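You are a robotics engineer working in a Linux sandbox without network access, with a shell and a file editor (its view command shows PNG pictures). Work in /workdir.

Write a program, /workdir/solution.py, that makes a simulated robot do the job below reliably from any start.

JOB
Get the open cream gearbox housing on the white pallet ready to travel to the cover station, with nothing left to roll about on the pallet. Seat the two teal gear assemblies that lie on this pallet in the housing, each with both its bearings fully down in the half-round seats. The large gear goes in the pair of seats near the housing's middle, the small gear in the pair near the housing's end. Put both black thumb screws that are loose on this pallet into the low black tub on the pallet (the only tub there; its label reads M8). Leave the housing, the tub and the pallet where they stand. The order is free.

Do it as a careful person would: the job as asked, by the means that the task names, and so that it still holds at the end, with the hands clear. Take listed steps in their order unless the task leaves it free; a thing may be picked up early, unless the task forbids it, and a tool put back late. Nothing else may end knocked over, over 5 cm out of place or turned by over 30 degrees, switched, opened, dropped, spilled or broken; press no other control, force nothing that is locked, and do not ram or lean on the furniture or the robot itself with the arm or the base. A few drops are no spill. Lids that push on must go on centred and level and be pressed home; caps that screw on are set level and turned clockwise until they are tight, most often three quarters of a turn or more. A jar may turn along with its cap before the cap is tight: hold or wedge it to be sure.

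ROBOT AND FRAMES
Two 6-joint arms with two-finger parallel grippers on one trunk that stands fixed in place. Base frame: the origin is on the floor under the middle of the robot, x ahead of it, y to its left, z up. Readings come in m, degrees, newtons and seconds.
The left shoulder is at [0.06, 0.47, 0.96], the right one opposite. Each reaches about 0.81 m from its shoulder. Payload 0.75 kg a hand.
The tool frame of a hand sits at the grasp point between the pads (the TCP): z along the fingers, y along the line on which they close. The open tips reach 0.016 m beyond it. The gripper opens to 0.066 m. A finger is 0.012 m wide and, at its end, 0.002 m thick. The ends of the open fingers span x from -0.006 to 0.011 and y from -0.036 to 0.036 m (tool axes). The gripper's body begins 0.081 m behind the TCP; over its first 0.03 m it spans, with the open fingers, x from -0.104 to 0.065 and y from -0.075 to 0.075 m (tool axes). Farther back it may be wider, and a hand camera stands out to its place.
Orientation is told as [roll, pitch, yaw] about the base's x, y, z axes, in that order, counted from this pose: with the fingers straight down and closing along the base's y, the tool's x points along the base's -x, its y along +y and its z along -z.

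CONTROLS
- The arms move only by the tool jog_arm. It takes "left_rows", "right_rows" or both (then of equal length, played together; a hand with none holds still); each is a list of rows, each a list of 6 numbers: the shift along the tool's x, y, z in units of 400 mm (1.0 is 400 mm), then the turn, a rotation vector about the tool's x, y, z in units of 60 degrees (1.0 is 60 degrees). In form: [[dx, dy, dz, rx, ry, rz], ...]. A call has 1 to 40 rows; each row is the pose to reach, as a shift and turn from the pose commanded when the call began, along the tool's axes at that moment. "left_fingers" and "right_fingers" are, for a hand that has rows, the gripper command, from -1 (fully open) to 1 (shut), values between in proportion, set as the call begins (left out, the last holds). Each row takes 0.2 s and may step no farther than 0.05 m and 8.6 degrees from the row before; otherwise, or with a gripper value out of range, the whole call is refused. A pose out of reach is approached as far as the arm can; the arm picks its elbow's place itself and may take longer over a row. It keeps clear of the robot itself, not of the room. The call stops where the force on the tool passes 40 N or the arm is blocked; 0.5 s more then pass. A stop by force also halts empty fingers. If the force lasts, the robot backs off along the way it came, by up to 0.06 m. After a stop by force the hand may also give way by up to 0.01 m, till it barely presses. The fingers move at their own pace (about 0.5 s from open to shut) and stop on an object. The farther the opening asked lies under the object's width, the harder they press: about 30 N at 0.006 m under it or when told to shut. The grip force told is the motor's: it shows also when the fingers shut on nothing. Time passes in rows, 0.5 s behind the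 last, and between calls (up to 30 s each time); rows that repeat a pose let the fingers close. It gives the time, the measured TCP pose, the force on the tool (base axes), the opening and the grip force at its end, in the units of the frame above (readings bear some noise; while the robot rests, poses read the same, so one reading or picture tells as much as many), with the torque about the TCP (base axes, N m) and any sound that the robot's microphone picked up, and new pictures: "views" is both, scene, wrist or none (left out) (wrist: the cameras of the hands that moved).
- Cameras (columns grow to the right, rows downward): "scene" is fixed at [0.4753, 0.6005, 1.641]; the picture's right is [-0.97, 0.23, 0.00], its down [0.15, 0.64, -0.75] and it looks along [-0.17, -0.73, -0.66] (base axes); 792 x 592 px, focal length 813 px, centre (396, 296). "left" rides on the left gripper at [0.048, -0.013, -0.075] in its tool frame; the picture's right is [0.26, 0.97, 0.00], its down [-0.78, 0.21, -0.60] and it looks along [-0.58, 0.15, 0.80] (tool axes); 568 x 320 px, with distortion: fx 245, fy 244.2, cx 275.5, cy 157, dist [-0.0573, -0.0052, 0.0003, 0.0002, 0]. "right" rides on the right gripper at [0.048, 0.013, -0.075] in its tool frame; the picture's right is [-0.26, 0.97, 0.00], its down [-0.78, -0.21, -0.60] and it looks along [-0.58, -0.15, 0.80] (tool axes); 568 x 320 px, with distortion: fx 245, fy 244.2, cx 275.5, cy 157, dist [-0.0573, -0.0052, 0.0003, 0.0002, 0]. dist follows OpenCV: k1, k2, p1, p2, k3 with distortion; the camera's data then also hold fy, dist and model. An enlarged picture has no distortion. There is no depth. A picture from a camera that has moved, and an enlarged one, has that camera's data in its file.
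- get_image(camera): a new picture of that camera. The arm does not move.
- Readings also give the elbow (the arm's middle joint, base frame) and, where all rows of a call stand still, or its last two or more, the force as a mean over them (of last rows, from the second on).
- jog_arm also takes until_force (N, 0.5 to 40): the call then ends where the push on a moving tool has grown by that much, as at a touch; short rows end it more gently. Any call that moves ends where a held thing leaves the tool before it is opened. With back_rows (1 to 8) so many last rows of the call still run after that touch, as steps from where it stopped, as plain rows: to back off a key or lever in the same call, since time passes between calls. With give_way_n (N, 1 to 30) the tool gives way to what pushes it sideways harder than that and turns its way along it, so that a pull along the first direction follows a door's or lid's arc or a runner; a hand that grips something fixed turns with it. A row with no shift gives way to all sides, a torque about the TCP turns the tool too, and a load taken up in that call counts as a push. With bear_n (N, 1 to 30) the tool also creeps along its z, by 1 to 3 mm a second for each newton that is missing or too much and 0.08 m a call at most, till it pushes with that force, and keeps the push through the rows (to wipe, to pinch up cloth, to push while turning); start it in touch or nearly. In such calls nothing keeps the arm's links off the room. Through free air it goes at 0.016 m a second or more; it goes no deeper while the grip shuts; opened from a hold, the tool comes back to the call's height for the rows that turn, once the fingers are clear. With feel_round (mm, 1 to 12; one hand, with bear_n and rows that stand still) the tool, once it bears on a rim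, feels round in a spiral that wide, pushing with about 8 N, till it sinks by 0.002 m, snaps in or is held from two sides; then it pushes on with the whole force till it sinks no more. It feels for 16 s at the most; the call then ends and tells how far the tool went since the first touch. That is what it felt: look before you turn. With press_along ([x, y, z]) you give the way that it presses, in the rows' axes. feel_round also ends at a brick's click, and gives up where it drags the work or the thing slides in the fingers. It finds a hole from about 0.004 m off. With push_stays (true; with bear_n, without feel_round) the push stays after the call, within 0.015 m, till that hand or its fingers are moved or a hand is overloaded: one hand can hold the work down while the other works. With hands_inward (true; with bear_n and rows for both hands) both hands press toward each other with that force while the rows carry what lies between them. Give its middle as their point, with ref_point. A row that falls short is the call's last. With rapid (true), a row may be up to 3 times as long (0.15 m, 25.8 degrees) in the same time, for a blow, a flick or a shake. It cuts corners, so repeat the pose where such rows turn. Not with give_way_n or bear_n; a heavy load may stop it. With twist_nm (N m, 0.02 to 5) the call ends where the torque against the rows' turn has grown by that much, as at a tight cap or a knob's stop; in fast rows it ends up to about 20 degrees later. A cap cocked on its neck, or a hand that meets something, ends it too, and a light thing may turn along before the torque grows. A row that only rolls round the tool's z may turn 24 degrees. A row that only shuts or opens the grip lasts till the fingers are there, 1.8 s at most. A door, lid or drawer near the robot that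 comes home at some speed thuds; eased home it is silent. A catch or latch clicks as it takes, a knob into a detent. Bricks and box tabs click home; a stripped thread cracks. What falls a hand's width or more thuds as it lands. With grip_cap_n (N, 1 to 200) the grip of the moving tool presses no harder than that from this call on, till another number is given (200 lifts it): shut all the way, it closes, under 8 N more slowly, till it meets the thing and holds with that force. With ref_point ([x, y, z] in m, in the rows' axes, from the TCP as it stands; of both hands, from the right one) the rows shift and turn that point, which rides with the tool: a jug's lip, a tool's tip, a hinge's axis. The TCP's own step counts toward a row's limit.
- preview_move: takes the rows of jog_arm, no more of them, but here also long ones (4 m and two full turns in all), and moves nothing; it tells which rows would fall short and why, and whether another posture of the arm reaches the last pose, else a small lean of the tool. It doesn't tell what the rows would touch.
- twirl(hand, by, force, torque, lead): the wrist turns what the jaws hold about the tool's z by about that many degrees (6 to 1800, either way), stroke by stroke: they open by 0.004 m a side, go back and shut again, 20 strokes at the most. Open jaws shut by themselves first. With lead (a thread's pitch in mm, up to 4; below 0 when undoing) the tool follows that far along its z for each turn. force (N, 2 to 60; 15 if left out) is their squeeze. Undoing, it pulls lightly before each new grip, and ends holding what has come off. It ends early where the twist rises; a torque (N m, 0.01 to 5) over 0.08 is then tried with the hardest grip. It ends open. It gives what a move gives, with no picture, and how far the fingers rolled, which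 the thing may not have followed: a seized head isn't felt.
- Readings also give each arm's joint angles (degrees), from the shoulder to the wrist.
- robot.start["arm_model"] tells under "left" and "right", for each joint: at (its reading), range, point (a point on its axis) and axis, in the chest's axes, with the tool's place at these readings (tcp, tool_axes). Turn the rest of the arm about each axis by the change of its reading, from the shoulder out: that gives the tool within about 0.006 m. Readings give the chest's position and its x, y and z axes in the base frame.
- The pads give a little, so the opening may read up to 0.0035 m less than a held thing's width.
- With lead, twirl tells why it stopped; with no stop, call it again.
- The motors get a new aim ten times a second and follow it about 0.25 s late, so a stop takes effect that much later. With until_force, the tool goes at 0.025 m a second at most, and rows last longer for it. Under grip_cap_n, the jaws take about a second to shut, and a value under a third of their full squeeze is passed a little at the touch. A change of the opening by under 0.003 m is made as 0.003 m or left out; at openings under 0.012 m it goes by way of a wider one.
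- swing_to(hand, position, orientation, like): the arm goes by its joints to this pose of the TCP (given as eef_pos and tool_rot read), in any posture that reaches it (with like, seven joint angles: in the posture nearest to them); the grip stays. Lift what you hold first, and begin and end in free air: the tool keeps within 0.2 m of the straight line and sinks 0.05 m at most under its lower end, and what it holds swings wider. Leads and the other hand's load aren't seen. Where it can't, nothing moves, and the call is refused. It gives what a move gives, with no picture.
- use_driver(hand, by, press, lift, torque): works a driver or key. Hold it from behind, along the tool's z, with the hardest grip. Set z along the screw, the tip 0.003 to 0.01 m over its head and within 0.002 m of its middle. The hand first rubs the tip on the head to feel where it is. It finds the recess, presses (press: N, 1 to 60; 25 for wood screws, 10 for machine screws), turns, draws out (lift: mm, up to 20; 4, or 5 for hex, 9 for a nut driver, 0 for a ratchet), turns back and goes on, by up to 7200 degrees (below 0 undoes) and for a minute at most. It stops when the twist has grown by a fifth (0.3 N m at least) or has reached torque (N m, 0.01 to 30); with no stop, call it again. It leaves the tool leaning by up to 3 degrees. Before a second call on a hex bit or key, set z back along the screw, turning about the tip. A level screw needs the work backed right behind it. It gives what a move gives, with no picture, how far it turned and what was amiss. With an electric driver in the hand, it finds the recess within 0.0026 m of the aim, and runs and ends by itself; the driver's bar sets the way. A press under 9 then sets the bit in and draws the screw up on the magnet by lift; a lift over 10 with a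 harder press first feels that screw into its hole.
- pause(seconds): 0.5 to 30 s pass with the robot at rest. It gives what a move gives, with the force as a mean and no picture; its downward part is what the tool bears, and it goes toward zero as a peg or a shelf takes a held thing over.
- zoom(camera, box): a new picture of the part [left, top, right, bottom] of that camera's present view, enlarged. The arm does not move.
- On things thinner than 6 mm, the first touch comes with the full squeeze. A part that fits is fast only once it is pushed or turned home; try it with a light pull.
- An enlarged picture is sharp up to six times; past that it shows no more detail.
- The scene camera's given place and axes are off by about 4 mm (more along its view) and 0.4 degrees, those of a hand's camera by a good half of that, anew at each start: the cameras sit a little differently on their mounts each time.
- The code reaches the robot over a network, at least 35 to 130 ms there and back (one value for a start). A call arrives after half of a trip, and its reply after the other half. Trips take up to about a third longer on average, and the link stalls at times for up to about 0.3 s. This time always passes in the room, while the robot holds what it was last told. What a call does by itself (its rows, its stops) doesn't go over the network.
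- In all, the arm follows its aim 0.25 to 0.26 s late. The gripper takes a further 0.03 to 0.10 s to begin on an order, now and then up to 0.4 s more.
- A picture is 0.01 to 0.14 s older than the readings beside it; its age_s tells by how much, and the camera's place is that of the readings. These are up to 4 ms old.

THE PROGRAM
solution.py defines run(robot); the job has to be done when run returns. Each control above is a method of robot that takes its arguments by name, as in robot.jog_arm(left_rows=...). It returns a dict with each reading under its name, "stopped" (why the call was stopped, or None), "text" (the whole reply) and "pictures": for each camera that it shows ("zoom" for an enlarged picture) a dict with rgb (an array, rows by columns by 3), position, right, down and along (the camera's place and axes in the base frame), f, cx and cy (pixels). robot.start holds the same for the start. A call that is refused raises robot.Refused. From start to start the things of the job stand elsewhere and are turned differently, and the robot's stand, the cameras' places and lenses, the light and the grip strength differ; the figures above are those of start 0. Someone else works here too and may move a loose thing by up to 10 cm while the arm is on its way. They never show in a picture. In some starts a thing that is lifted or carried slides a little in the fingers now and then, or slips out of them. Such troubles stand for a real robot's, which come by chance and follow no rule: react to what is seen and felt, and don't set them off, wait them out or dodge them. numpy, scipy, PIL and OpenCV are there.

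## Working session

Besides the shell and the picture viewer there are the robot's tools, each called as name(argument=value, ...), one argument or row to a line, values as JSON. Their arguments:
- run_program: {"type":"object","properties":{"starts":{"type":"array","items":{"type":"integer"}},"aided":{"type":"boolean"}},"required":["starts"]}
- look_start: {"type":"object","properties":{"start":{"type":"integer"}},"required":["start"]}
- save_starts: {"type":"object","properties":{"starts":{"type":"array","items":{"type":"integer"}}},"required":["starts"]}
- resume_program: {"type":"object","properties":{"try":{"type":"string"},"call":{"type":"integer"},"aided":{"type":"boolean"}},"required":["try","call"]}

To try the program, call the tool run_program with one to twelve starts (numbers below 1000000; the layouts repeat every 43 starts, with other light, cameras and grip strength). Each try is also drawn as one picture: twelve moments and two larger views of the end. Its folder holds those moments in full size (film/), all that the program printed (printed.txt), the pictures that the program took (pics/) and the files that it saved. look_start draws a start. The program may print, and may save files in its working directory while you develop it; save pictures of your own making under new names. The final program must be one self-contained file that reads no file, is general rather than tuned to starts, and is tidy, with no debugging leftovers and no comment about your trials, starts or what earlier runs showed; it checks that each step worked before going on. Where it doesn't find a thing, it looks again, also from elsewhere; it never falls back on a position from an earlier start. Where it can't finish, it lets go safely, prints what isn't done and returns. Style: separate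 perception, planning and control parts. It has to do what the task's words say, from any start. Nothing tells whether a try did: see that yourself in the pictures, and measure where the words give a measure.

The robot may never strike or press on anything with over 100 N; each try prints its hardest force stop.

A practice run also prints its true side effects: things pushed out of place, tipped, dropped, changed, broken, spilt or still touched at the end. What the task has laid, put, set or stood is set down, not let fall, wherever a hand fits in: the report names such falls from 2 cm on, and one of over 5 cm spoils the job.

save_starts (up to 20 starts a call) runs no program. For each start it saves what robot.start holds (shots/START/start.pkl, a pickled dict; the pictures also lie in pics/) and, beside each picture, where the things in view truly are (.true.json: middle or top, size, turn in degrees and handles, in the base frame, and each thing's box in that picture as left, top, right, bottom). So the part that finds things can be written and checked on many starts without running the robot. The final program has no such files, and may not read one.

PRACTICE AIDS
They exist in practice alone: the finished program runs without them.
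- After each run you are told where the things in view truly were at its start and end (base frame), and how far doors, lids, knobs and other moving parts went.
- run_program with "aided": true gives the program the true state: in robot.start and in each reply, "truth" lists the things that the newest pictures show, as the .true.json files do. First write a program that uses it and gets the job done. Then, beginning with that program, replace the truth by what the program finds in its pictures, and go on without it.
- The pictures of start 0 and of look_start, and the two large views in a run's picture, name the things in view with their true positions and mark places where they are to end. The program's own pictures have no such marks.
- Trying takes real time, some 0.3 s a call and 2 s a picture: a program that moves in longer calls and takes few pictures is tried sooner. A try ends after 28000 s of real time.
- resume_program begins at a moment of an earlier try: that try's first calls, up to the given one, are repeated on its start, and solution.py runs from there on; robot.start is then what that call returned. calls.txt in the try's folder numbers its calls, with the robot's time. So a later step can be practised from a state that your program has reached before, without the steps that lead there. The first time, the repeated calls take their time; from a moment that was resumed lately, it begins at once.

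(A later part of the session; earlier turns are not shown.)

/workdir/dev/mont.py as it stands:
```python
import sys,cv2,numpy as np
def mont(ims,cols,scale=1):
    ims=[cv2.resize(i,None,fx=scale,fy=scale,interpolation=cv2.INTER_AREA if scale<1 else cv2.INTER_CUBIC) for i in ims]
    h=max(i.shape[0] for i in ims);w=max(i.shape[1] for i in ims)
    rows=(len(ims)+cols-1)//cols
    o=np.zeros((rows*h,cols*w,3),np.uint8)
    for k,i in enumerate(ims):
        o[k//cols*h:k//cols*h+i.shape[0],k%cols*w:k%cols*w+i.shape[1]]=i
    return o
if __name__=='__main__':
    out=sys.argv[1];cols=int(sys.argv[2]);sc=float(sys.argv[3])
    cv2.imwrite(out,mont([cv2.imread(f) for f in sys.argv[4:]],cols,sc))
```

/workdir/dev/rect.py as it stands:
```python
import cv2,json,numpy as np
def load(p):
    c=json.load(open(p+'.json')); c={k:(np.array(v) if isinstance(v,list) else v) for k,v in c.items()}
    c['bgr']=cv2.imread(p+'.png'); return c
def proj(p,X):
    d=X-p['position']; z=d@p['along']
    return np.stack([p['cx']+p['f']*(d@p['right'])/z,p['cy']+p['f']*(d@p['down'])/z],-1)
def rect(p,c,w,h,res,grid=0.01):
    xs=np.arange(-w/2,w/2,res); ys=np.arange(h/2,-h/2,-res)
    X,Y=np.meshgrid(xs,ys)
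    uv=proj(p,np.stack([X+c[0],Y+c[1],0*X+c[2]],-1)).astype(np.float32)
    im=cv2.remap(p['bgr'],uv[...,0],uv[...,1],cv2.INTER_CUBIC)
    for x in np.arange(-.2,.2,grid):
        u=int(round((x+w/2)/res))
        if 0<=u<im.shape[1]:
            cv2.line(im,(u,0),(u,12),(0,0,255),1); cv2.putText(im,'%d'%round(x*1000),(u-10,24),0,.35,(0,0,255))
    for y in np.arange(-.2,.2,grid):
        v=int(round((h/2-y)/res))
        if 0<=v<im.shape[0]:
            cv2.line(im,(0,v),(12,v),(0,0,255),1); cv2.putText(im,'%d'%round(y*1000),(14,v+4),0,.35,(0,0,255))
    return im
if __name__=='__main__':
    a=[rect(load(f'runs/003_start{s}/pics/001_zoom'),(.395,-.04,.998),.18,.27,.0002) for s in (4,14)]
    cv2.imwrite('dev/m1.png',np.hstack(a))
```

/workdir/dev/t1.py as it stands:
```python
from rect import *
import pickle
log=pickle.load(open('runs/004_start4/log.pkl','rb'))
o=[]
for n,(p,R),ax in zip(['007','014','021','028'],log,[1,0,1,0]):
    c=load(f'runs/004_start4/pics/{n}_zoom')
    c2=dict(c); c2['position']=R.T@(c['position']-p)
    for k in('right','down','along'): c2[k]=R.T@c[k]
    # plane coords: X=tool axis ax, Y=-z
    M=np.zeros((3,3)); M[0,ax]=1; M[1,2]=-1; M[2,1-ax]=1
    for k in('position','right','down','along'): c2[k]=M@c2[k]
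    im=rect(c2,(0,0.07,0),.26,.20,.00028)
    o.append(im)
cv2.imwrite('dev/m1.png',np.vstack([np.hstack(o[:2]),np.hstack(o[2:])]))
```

View /workdir/dev/m1.png

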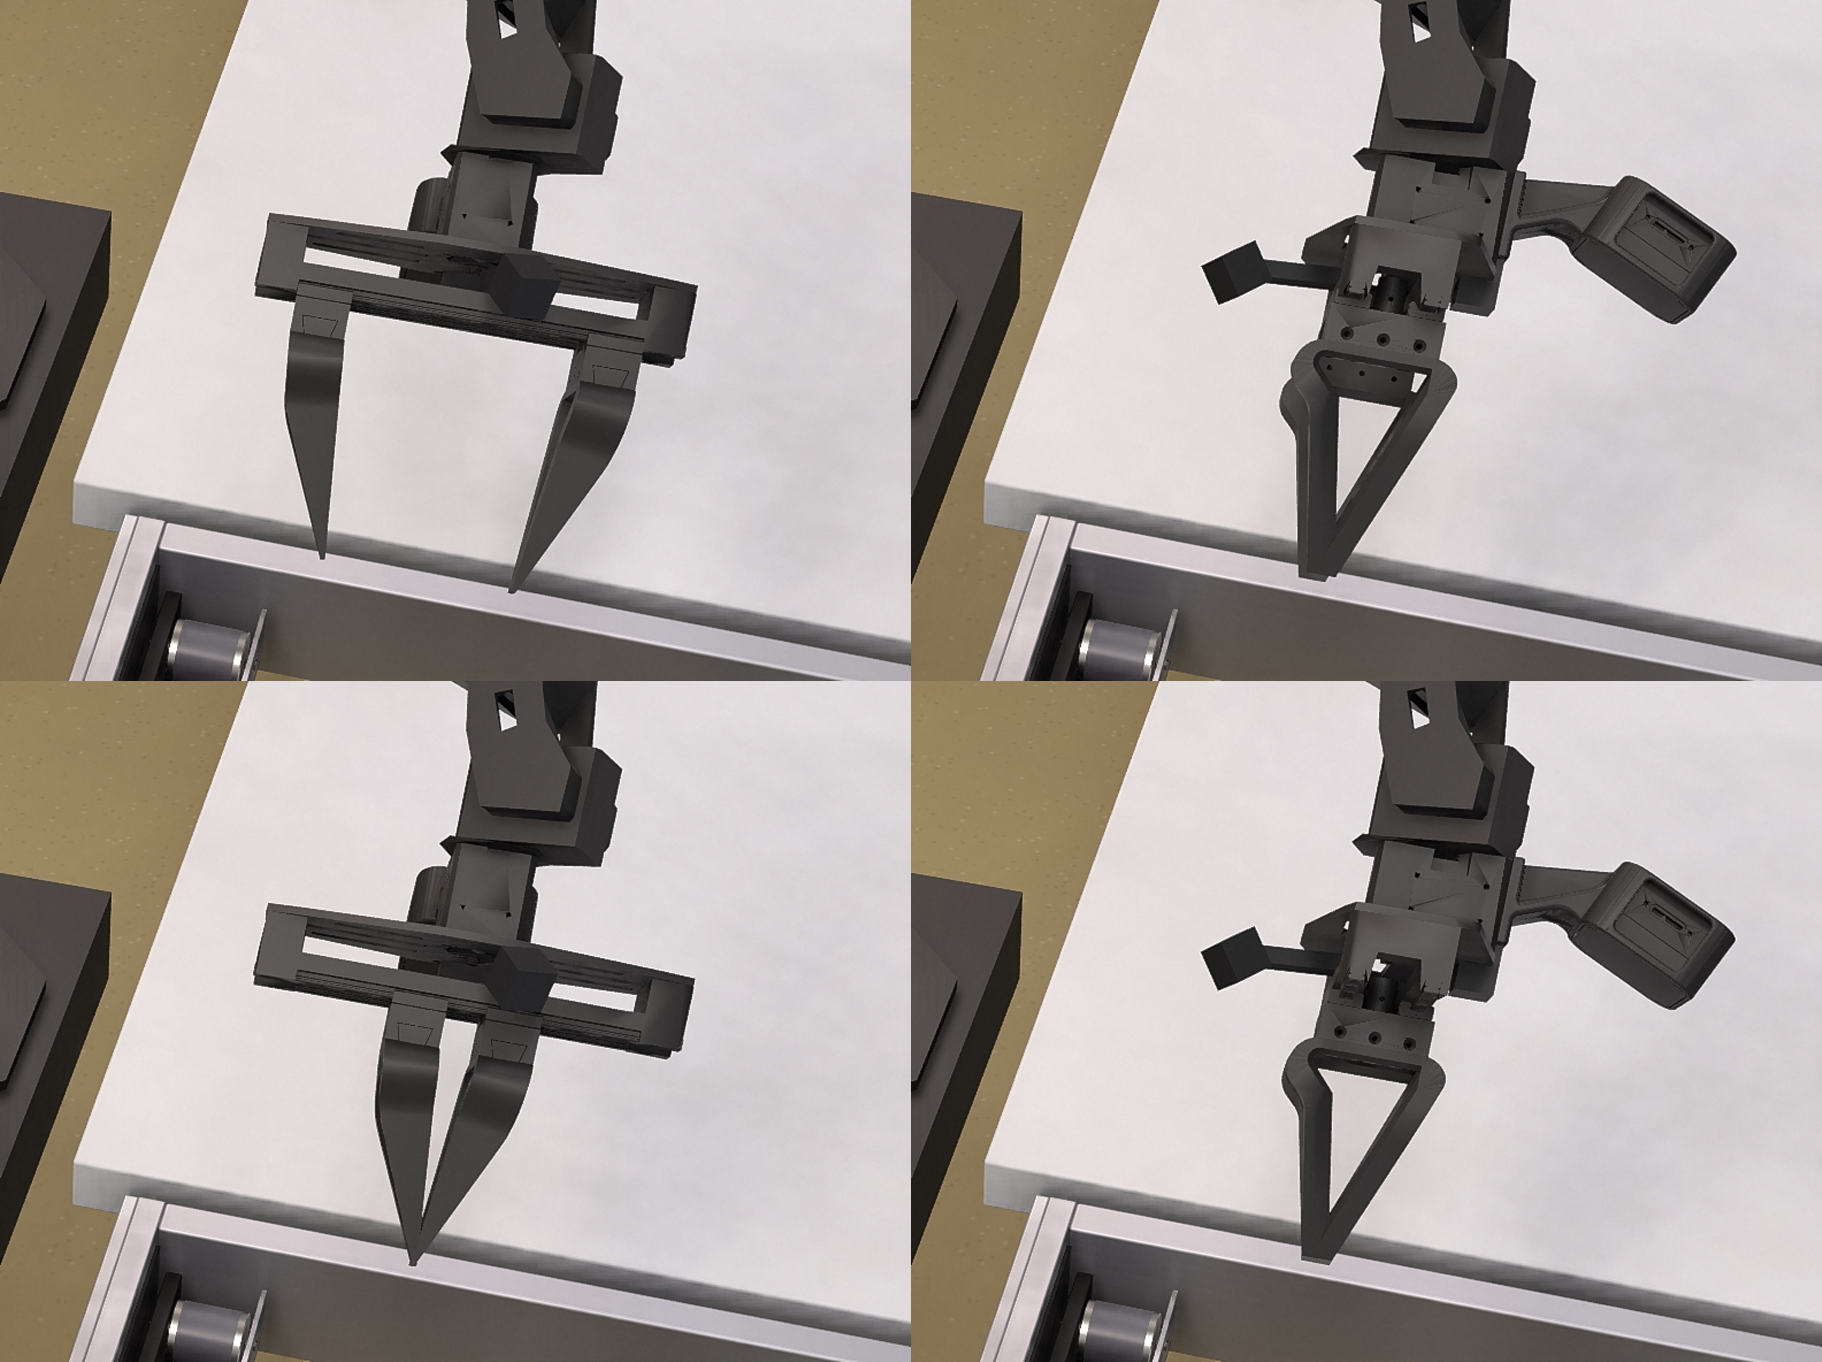

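```bash
cd /workdir; echo $PYTHONPATH; sed -i 's/np.vstack(\[np.hstack(o\[:2\]),np.hstack(o\[2:\])\])/np.hstack([o[0],o[3]])/' dev/t1.py; python3 dev/t1.py && echo ok
```

```text
ok
```

View /workdir/dev/m1.png

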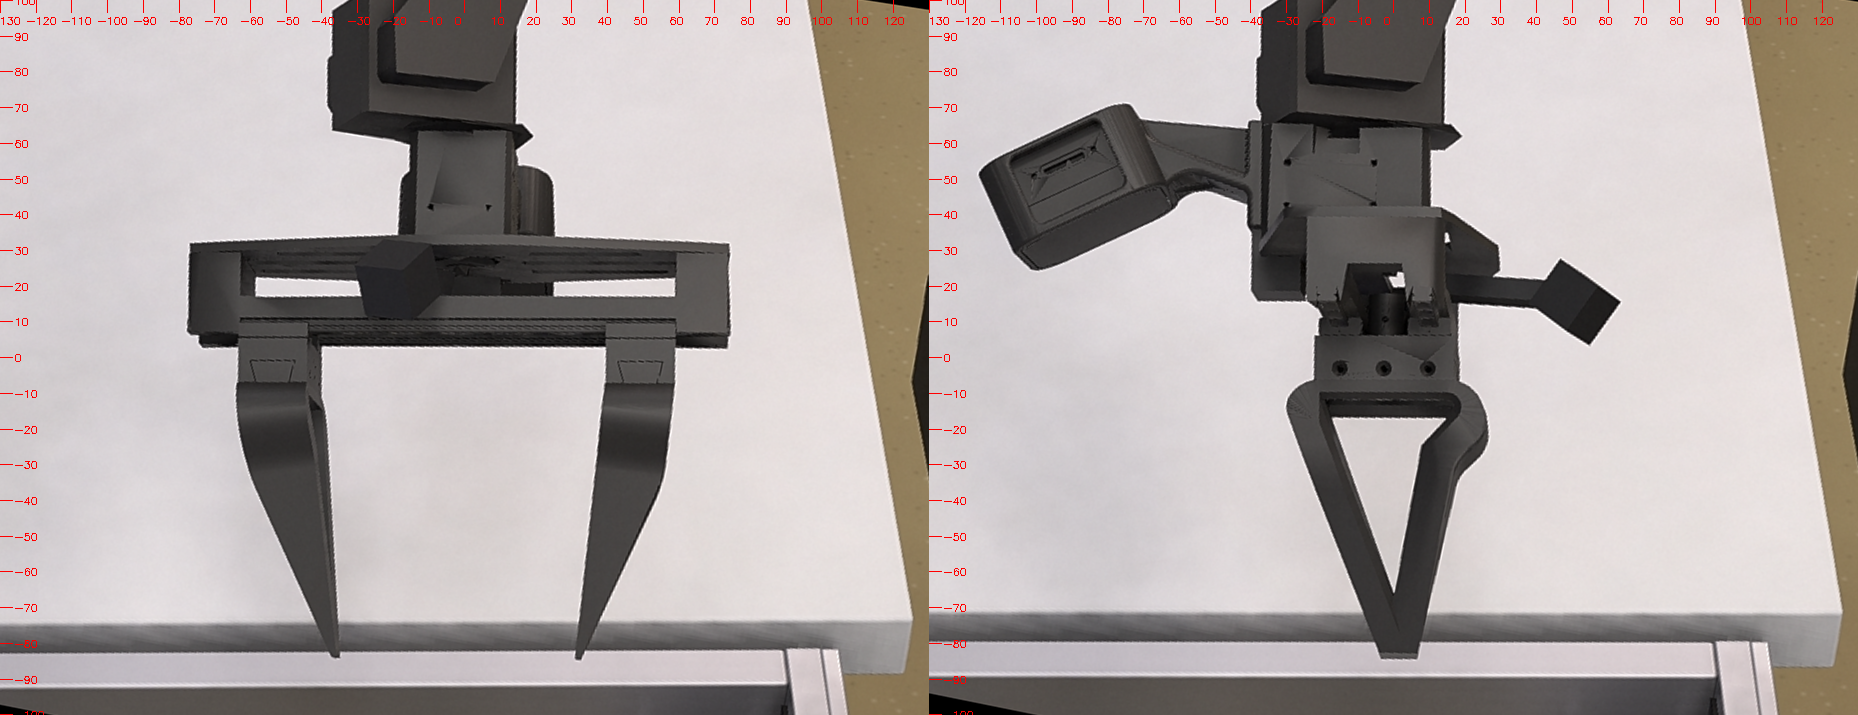

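run_program(
  starts=[4,1,10],
  aided=true,
)

```text
start 4: the program ran to its end; ended at 65 s after 63 calls; force stops 0; side effects: none; picture: runs/005_start4/film.png
truly, at the start (base frame, m): small gear assembly middle [0.423, 0.128, 0.944], turned 180.0 degrees; near housing's input seat top [0.395, -0.093, 0.974], turned 180.0 degrees; large gear assembly middle [0.573, 0.103, 0.966], turned 180.0 degrees; near housing's output seat top [0.395, -0.027, 0.974], turned 180.0 degrees; thumb screw middle [0.301, 0.019, 0.937], turned 160.0 degrees; parts tub middle [0.56, -0.101, 0.946], turned -4.0 degrees; thumb screw middle [0.292, -0.119, 0.937], turned -91.0 degrees; gearbox housing middle [0.395, -0.04, 0.959], turned 180.0 degrees; input shaft middle [0.427, 0.128, 0.944], turned to -0.0 degrees (shut 0.0, open 360.0); track roller middle [0.31, 0.154, 0.88], turned to 0.0 degrees (shut 0.0, open 360.0); track roller middle [0.31, -0.164, 0.88], turned to 0.0 degrees (shut 0.0, open 360.0); track roller middle [0.31, 0.2, 0.88], turned to 0.0 degrees (shut 0.0, open 360.0); track roller middle [0.31, -0.21, 0.88], turned to 0.0 degrees (shut 0.0, open 360.0); track roller middle [0.31, 0.245, 0.88], turned to 0.0 degrees (shut 0.0, open 360.0); track roller middle [0.31, -0.255, 0.88], turned to 0.0 degrees (shut 0.0, open 360.0); workpiece pallet middle [0.473, -0.007, 0.907], turned 180.0 degrees
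truly, at the end (base frame, m): small gear assembly middle [0.423, 0.128, 0.944], turned 180.0 degrees; near housing's input seat top [0.395, -0.093, 0.974], turned 180.0 degrees; large gear assembly middle [0.573, 0.103, 0.966], turned 180.0 degrees; near housing's output seat top [0.395, -0.027, 0.974], turned 180.0 degrees; thumb screw middle [0.301, 0.019, 0.937], turned 160.0 degrees; parts tub middle [0.56, -0.101, 0.946], turned -4.0 degrees; thumb screw middle [0.292, -0.119, 0.937], turned -91.0 degrees; gearbox housing middle [0.395, -0.04, 0.959], turned 180.0 degrees; track roller middle [0.31, -0.164, 0.88], turned to 0.0 degrees (shut 0.0, open 360.0); track roller middle [0.31, -0.21, 0.88], turned to 0.0 degrees (shut 0.0, open 360.0); track roller middle [0.31, -0.255, 0.88], turned to 0.0 degrees (shut 0.0, open 360.0); workpiece pallet middle [0.473, -0.007, 0.907], turned 180.0 degrees; track roller middle [0.31, -0.301, 0.88], turned to 0.0 degrees (shut 0.0, open 360.0); input shaft middle [0.427, 0.128, 0.944], turned to -0.0 degrees (shut 0.0, open 360.0); track roller middle [0.31, -0.346, 0.88], turned to 0.0 degrees (shut 0.0, open 360.0); track roller middle [0.31, -0.392, 0.88], turned to 0.0 degrees (shut 0.0, open 360.0)
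truly, parts that move: input shaft turns from 0 (shut) to 360 (open) degrees: -0 at the start, -0 to -0 on the way, -0 at the end; track roller turns from 0 (shut) to 360 (open) degrees: 0 at the start, 0 to 0 on the way, 0 at the end; track roller turns from 0 (shut) to 360 (open) degrees: 0 at the start, 0 to 0 on the way, 0 at the end; track roller turns from 0 (shut) to 360 (open) degrees: 0 at the start, 0 to 0 on the way, 0 at the end; track roller turns from 0 (shut) to 360 (open) degrees: 0 at the start, 0 to 0 on the way, 0 at the end; track roller turns from 0 (shut) to 360 (open) degrees: 0 at the start, 0 to 0 on the way, 0 at the end; track roller turns from 0 (shut) to 360 (open) degrees: 0 at the start, 0 to 0 on the way, 0 at the end; track roller turns from 0 (shut) to 360 (open) degrees: 0 at the start, 0 to 0 on the way, 0 at the end
..............................................................................................................................................................................................................................................................................................................................................................................................................................................................................................................................................................................................................................................................................................................................................................................................................................................................................................................................................................................................................................................................................................................................................................................................................................................................................................................................................................................................................................................................................................................................................................................................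.....................................................................................................................................................................................................................................................................................................................................................................................................................................................................................................................................................................................................................................................................................................................................................................................................................................................................................................................................................................................................

start 1: the program ran to its end; ended at 70 s after 63 calls; force stops 0; side effects: none; picture: runs/005_start1/film.png
truly, at the start (base frame, m): small gear assembly middle [0.423, 0.128, 0.944], turned 180.0 degrees; near housing's input seat top [0.395, -0.093, 0.974], turned 180.0 degrees; large gear assembly middle [0.573, 0.103, 0.966], turned 180.0 degrees; near housing's output seat top [0.395, -0.027, 0.974], turned 180.0 degrees; thumb screw middle [0.303, 0.092, 0.937], turned 170.0 degrees; parts tub middle [0.564, -0.025, 0.946], turned 74.0 degrees; thumb screw middle [0.29, -0.12, 0.937], turned 71.0 degrees; gearbox housing middle [0.395, -0.04, 0.959], turned 180.0 degrees; input shaft middle [0.427, 0.128, 0.944], turned to -0.0 degrees (shut 0.0, open 360.0); track roller middle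 [0.31, 0.154, 0.88], turned to 0.0 degrees (shut 0.0, open 360.0); track roller middle [0.31, -0.164, 0.88], turned to 0.0 degrees (shut 0.0, open 360.0); track roller middle [0.31, 0.2, 0.88], turned to 0.0 degrees (shut 0.0, open 360.0); track roller middle [0.31, -0.21, 0.88], turned to 0.0 degrees (shut 0.0, open 360.0); track roller middle [0.31, 0.245, 0.88], turned to 0.0 degrees (shut 0.0, open 360.0); track roller middle [0.31, -0.255, 0.88], turned to 0.0 degrees (shut 0.0, open 360.0); workpiece pallet middle [0.473, -0.007, 0.907], turned 180.0 degrees
truly, at the end (base frame, m): small gear assembly middle [0.423, 0.128, 0.944], turned 180.0 degrees; near housing's input seat top [0.395, -0.093, 0.974], turned 180.0 degrees; large gear assembly middle [0.573, 0.103, 0.966], turned 180.0 degrees; near housing's output seat top [0.395, -0.027, 0.974], turned 180.0 degrees; thumb screw middle [0.303, 0.092, 0.937], turned 170.0 degrees; parts tub middle [0.564, -0.025, 0.946], turned 74.0 degrees; thumb screw middle [0.29, -0.12, 0.937], turned 71.0 degrees; gearbox housing middle [0.395, -0.04, 0.959], turned 180.0 degrees; track roller middle [0.31, -0.164, 0.88], turned to 0.0 degrees (shut 0.0, open 360.0); track roller middle [0.31, -0.21, 0.88], turned to 0.0 degrees (shut 0.0, open 360.0); track roller middle [0.31, -0.255, 0.88], turned to 0.0 degrees (shut 0.0, open 360.0); workpiece pallet middle [0.473, -0.007, 0.907], turned 180.0 degrees; track roller middle [0.31, -0.301, 0.88], turned to 0.0 degrees (shut 0.0, open 360.0); track roller middle [0.31, -0.346, 0.88], turned to 0.0 degrees (shut 0.0, open 360.0); input shaft middle [0.427, 0.128, 0.944], turned to -0.0 degrees (shut 0.0, open 360.0); track roller middle [0.31, 0.154, 0.88], turned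 to 0.0 degrees (shut 0.0, open 360.0)
truly, parts that move: input shaft turns from 0 (shut) to 360 (open) degrees: -0 at the start, -0 to -0 on the way, -0 at the end; track roller turns from 0 (shut) to 360 (open) degrees: 0 at the start, 0 to 0 on the way, 0 at the end; track roller turns from 0 (shut) to 360 (open) degrees: 0 at the start, 0 to 0 on the way, 0 at the end; track roller turns from 0 (shut) to 360 (open) degrees: 0 at the start, 0 to 0 on the way, 0 at the end; track roller turns from 0 (shut) to 360 (open) degrees: 0 at the start, 0 to 0 on the way, 0 at the end; track roller turns from 0 (shut) to 360 (open) degrees: 0 at the start, 0 to 0 on the way, 0 at the end; track roller turns from 0 (shut) to 360 (open) degrees: 0 at the start, 0 to 0 on the way, 0 at the end; track roller turns from 0 (shut) to 360 (open) degrees: 0 at the start, 0 to 0 on the way, 0 at the end
.......................................................................................................................................................................................................................................................................................................................................................................................................................................................................................................................................................................................................................................................................................................................................................................................................................................................................................................................................................................................................................................................................................................................................................................................................................................................................................................................................................................................................................................................................................................................................................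............................................................................................................................................................................................................................................................................................................................................................................................................................................................................................................................................................................................................................................................................................................................................................................................................................................................................................................................................................................................................................................

start 10: the program ran to its end; ended at 85 s after 63 calls; force stops 0; side effects: none; picture: runs/005_start10/film.png
truly, at the start (base frame, m): small gear assembly middle [0.423, 0.127, 0.944], turned 180.0 degrees; near housing's input seat top [0.396, -0.04, 0.974], turned 1.0 degrees; large gear assembly middle [0.573, 0.102, 0.966], turned 180.0 degrees; near housing's output seat top [0.397, -0.106, 0.974], turned 1.0 degrees; thumb screw middle [0.328, 0.12, 0.937], turned -98.0 degrees; parts tub middle [0.577, -0.087, 0.946], turned 36.0 degrees; thumb screw middle [0.301, -0.049, 0.937], turned 28.0 degrees; gearbox housing middle [0.397, -0.093, 0.959], turned 1.0 degrees; input shaft middle [0.427, 0.127, 0.944], turned to -0.0 degrees (shut 0.0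, open 360.0); track roller middle [0.31, 0.154, 0.88], turned to 0.0 degrees (shut 0.0, open 360.0); track roller middle [0.31, -0.165, 0.88], turned to 0.0 degrees (shut 0.0, open 360.0); track roller middle [0.31, 0.199, 0.88], turned to 0.0 degrees (shut 0.0, open 360.0); track roller middle [0.31, -0.21, 0.88], turned to 0.0 degrees (shut 0.0, open 360.0); track roller middle [0.31, 0.245, 0.88], turned to 0.0 degrees (shut 0.0, open 360.0); track roller middle [0.31, -0.256, 0.88], turned to 0.0 degrees (shut 0.0, open 360.0); track roller middle [0.31, -0.301, 0.88], turned to 0.0 degrees (shut 0.0, open 360.0)
truly, at the end (base frame, m): small gear assembly middle [0.423, 0.127, 0.944], turned 180.0 degrees; near housing's input seat top [0.396, -0.04, 0.974], turned 1.0 degrees; large gear assembly middle [0.573, 0.102, 0.966], turned 180.0 degrees; near housing's output seat top [0.397, -0.106, 0.974], turned 1.0 degrees; thumb screw middle [0.328, 0.12, 0.937], turned -98.0 degrees; parts tub middle [0.577, -0.087, 0.946], turned 36.0 degrees; thumb screw middle [0.301, -0.049, 0.937], turned 28.0 degrees; gearbox housing middle [0.397, -0.093, 0.959], turned 1.0 degrees; track roller middle [0.31, -0.165, 0.88], turned to 0.0 degrees (shut 0.0, open 360.0); track roller middle [0.31, -0.21, 0.88], turned to 0.0 degrees (shut 0.0, open 360.0); track roller middle [0.31, -0.256, 0.88], turned to 0.0 degrees (shut 0.0, open 360.0); track roller middle [0.31, -0.301, 0.88], turned to 0.0 degrees (shut 0.0, open 360.0); track roller middle [0.31, -0.347, 0.88], turned to 0.0 degrees (shut 0.0, open 360.0); track roller middle [0.31, -0.392, 0.88], turned to 0.0 degrees (shut 0.0, open 360.0); workpiece pallet middle [0.473, -0.008, 0.907], turned 180.0 degrees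; track roller middle [0.31, -0.438, 0.88], turned to 0.0 degrees (shut 0.0, open 360.0)
truly, parts that move: input shaft turns from 0 (shut) to 360 (open) degrees: -0 at the start, -0 to -0 on the way, -0 at the end; track roller turns from 0 (shut) to 360 (open) degrees: 0 at the start, 0 to 0 on the way, 0 at the end; track roller turns from 0 (shut) to 360 (open) degrees: 0 at the start, 0 to 0 on the way, 0 at the end; track roller turns from 0 (shut) to 360 (open) degrees: 0 at the start, 0 to 0 on the way, 0 at the end; track roller turns from 0 (shut) to 360 (open) degrees: 0 at the start, 0 to 0 on the way, 0 at the end; track roller turns from 0 (shut) to 360 (open) degrees: 0 at the start, 0 to 0 on the way, 0 at the end; track roller turns from 0 (shut) to 360 (open) degrees: 0 at the start, 0 to 0 on the way, 0 at the end; track roller turns from 0 (shut) to 360 (open) degrees: 0 at the start, 0 to 0 on the way, 0 at the end
.....................................................................................................................................................................................................................................................................................................................................................................................................................................................................................................................................................................................................................................................................................................................................................................................................................................................................................................................................................................................................................................................................................................................................................................................................................................................................................................................................................................................................................................................................................................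..............................................................................................................................................................................................................................................................................................................................................................................................................................................................................................................................................................................................................................................................................................................................................................................................................................................................................................................................................................................................................................................................................................
```

```bash
cd /workdir; grep -v '^\.\.' runs/005_start4/printed.txt | cut -c1-118 | sed -n '3,22p'; cat > dev/t1.py <<'E'
import pickle,cv2,sys
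from mont import mont
T,log=pickle.load(open('runs/005_start4/log.pkl','rb'))
print([(l['tag'],l['pic']['f']) for l in log])
ims=[l['pic']['rgb'][...,::-1].copy() for l in log if l['tag']!='scene']
ims=[ims[i] for i in (0,1,2,3,5,6,7,9,10,11,12,14,15,16,18)]
cv2.imwrite('dev/m1.png',mont(ims,3,1.1))
E
python3 dev/t1.py
```

```text
left t 7.3 cmd [0.315 0.06  1.159] err mm [-13.3  33.7   8.1] deg [-0.5 -0.2 -0.1] F [-11.3, 18.2, -16.6] gap 0.0661 0
left t 8.2 cmd [0.3283 0.0263 1.1509] err mm [-26.2  66.   15.6] deg [-1.2 -0.5 -0.2] F [-4.1, 6.4, -1.7] gap 0.0661 0
left t 12.0 cmd [0.423  0.1872 1.0709] err mm [-23.7  62.6   0.5] deg [-0.4  0.7 -0.5] F [17.8, -7.2, 7.3] gap 0.0501 
left t 13.2 cmd [0.4467 0.1245 1.0704] err mm [-28.7  67.9   9.7] deg [-1.2  0.1 -0. ] F [-14.5, 9.6, -7.6] gap 0.0501
left t 14.4 cmd [0.423  0.166  1.0256] err mm [-23.3  60.9   1.6] deg [-0.4  1.1 -0.5] F [17.6, -8.4, 4.1] gap 0.0501 
left t 15.7 cmd [0.4463 0.1052 1.0239] err mm [-28.7  66.9  11.1] deg [-1.2  0.2 -0.5] F [-14.8, 9.7, -5.4] gap 0.0501
left t 17.0 cmd [0.423  0.1534 0.9984] err mm [-24.3  58.7  -0.2] deg [-0.5  0.8 -0.3] F [13.2, -7.5, 0.2] gap 0.0501 
left t 18.1 cmd [0.4473 0.0946 0.9986] err mm [-29.7  64.5  10.9] deg [-1.1 -0.1 -0.1] F [-15.7, 9.6, -6.0] gap 0.0501
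left t 19.6 cmd [0.423  0.1872 1.0709] err mm [-23.6  60.4  -1.1] deg [-0.7  0.5  0. ] F [16.3, -7.7, 4.2] gap 0.0501 
left t 20.8 cmd [0.4466 0.1267 1.072 ] err mm [-29.1  65.   11.5] deg [-1.4 -0.3  0.1] F [-14.9, 8.6, -10.2] gap 0.050
left t 22.6 cmd [0.553  0.2219 1.0731] err mm [-28.4  63.7   8.6] deg [-1.1  0.1  0. ] F [-22.1, 0.9, -7.8] gap 0.0501
left t 23.7 cmd [0.5814 0.1582 1.0644] err mm [-29.6  64.6   8.3] deg [-1.2  0.2 -0.1] F [-23.9, 6.4, -7.9] gap 0.0501
left t 24.8 cmd [0.573  0.1873 1.0367] err mm [-23.8  60.6  -9.4] deg [-0.7  1.8 -0.3] F [26.3, -2.7, 2.6] gap 0.0501 
left t 25.9 cmd [0.5968 0.1266 1.0461] err mm [-27.2  63.7  11.6] deg [-1.2  0.4 -0.2] F [-27.1, 6.9, -7.7] gap 0.0501
left t 27.0 cmd [0.573  0.1605 1.0142] err mm [-22.4  59.6  -6.6] deg [-0.7  1.5 -0.4] F [25.2, -4.8, 1.0] gap 0.0501 
left t 28.2 cmd [0.5954 0.1008 1.0208] err mm [-27.9  65.   11.4] deg [-1.2  0.4 -0.5] F [-23.7, 8.1, -5.3] gap 0.0501
left t 29.8 cmd [0.553  0.2219 1.0731] err mm [-17.2  63.2  -5.7] deg [-1.5  1.5  0.2] F [23.5, -2.6, 4.6] gap 0.0501 
left t 31.0 cmd [0.5702 0.1587 1.0787] err mm [-26.4  66.7   8.8] deg [-1.2  0.3 -0.2] F [-23.4, 5.0, -8.7] gap 0.0501
left t 33.2 cmd [0.395  0.0019 1.1025] err mm [-24.4  65.6  -1.9] deg [-0.2  1.1 -0.4] F [13.5, -11.2, 4.5] gap 0.0249
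left t 34.4 cmd [ 0.4194 -0.0636  1.1043] err mm [-27.2  67.3  13.7] deg [-1.  -0.2 -0. ] F [-16.3, 17.7, -12.9] gap 0
[('scene', 1151.8), ('scene', 1973.1), ('over', 260.5), ('small', 260.5), ('small', 260.5), ('small', 260.5), ('small', 260.5), ('large', 260.5), ('large', 260.5), ('large', 260.5), ('large', 260.5), ('seatL', 260.5), ('seatL', 260.5), ('seatS', 260.5), ('seatS', 260.5), ('seatL', 260.5), ('over', 260.5), ('seatS', 260.5), ('seatS', 260.5), ('seatL', 260.5), ('over', 260.5)]
```

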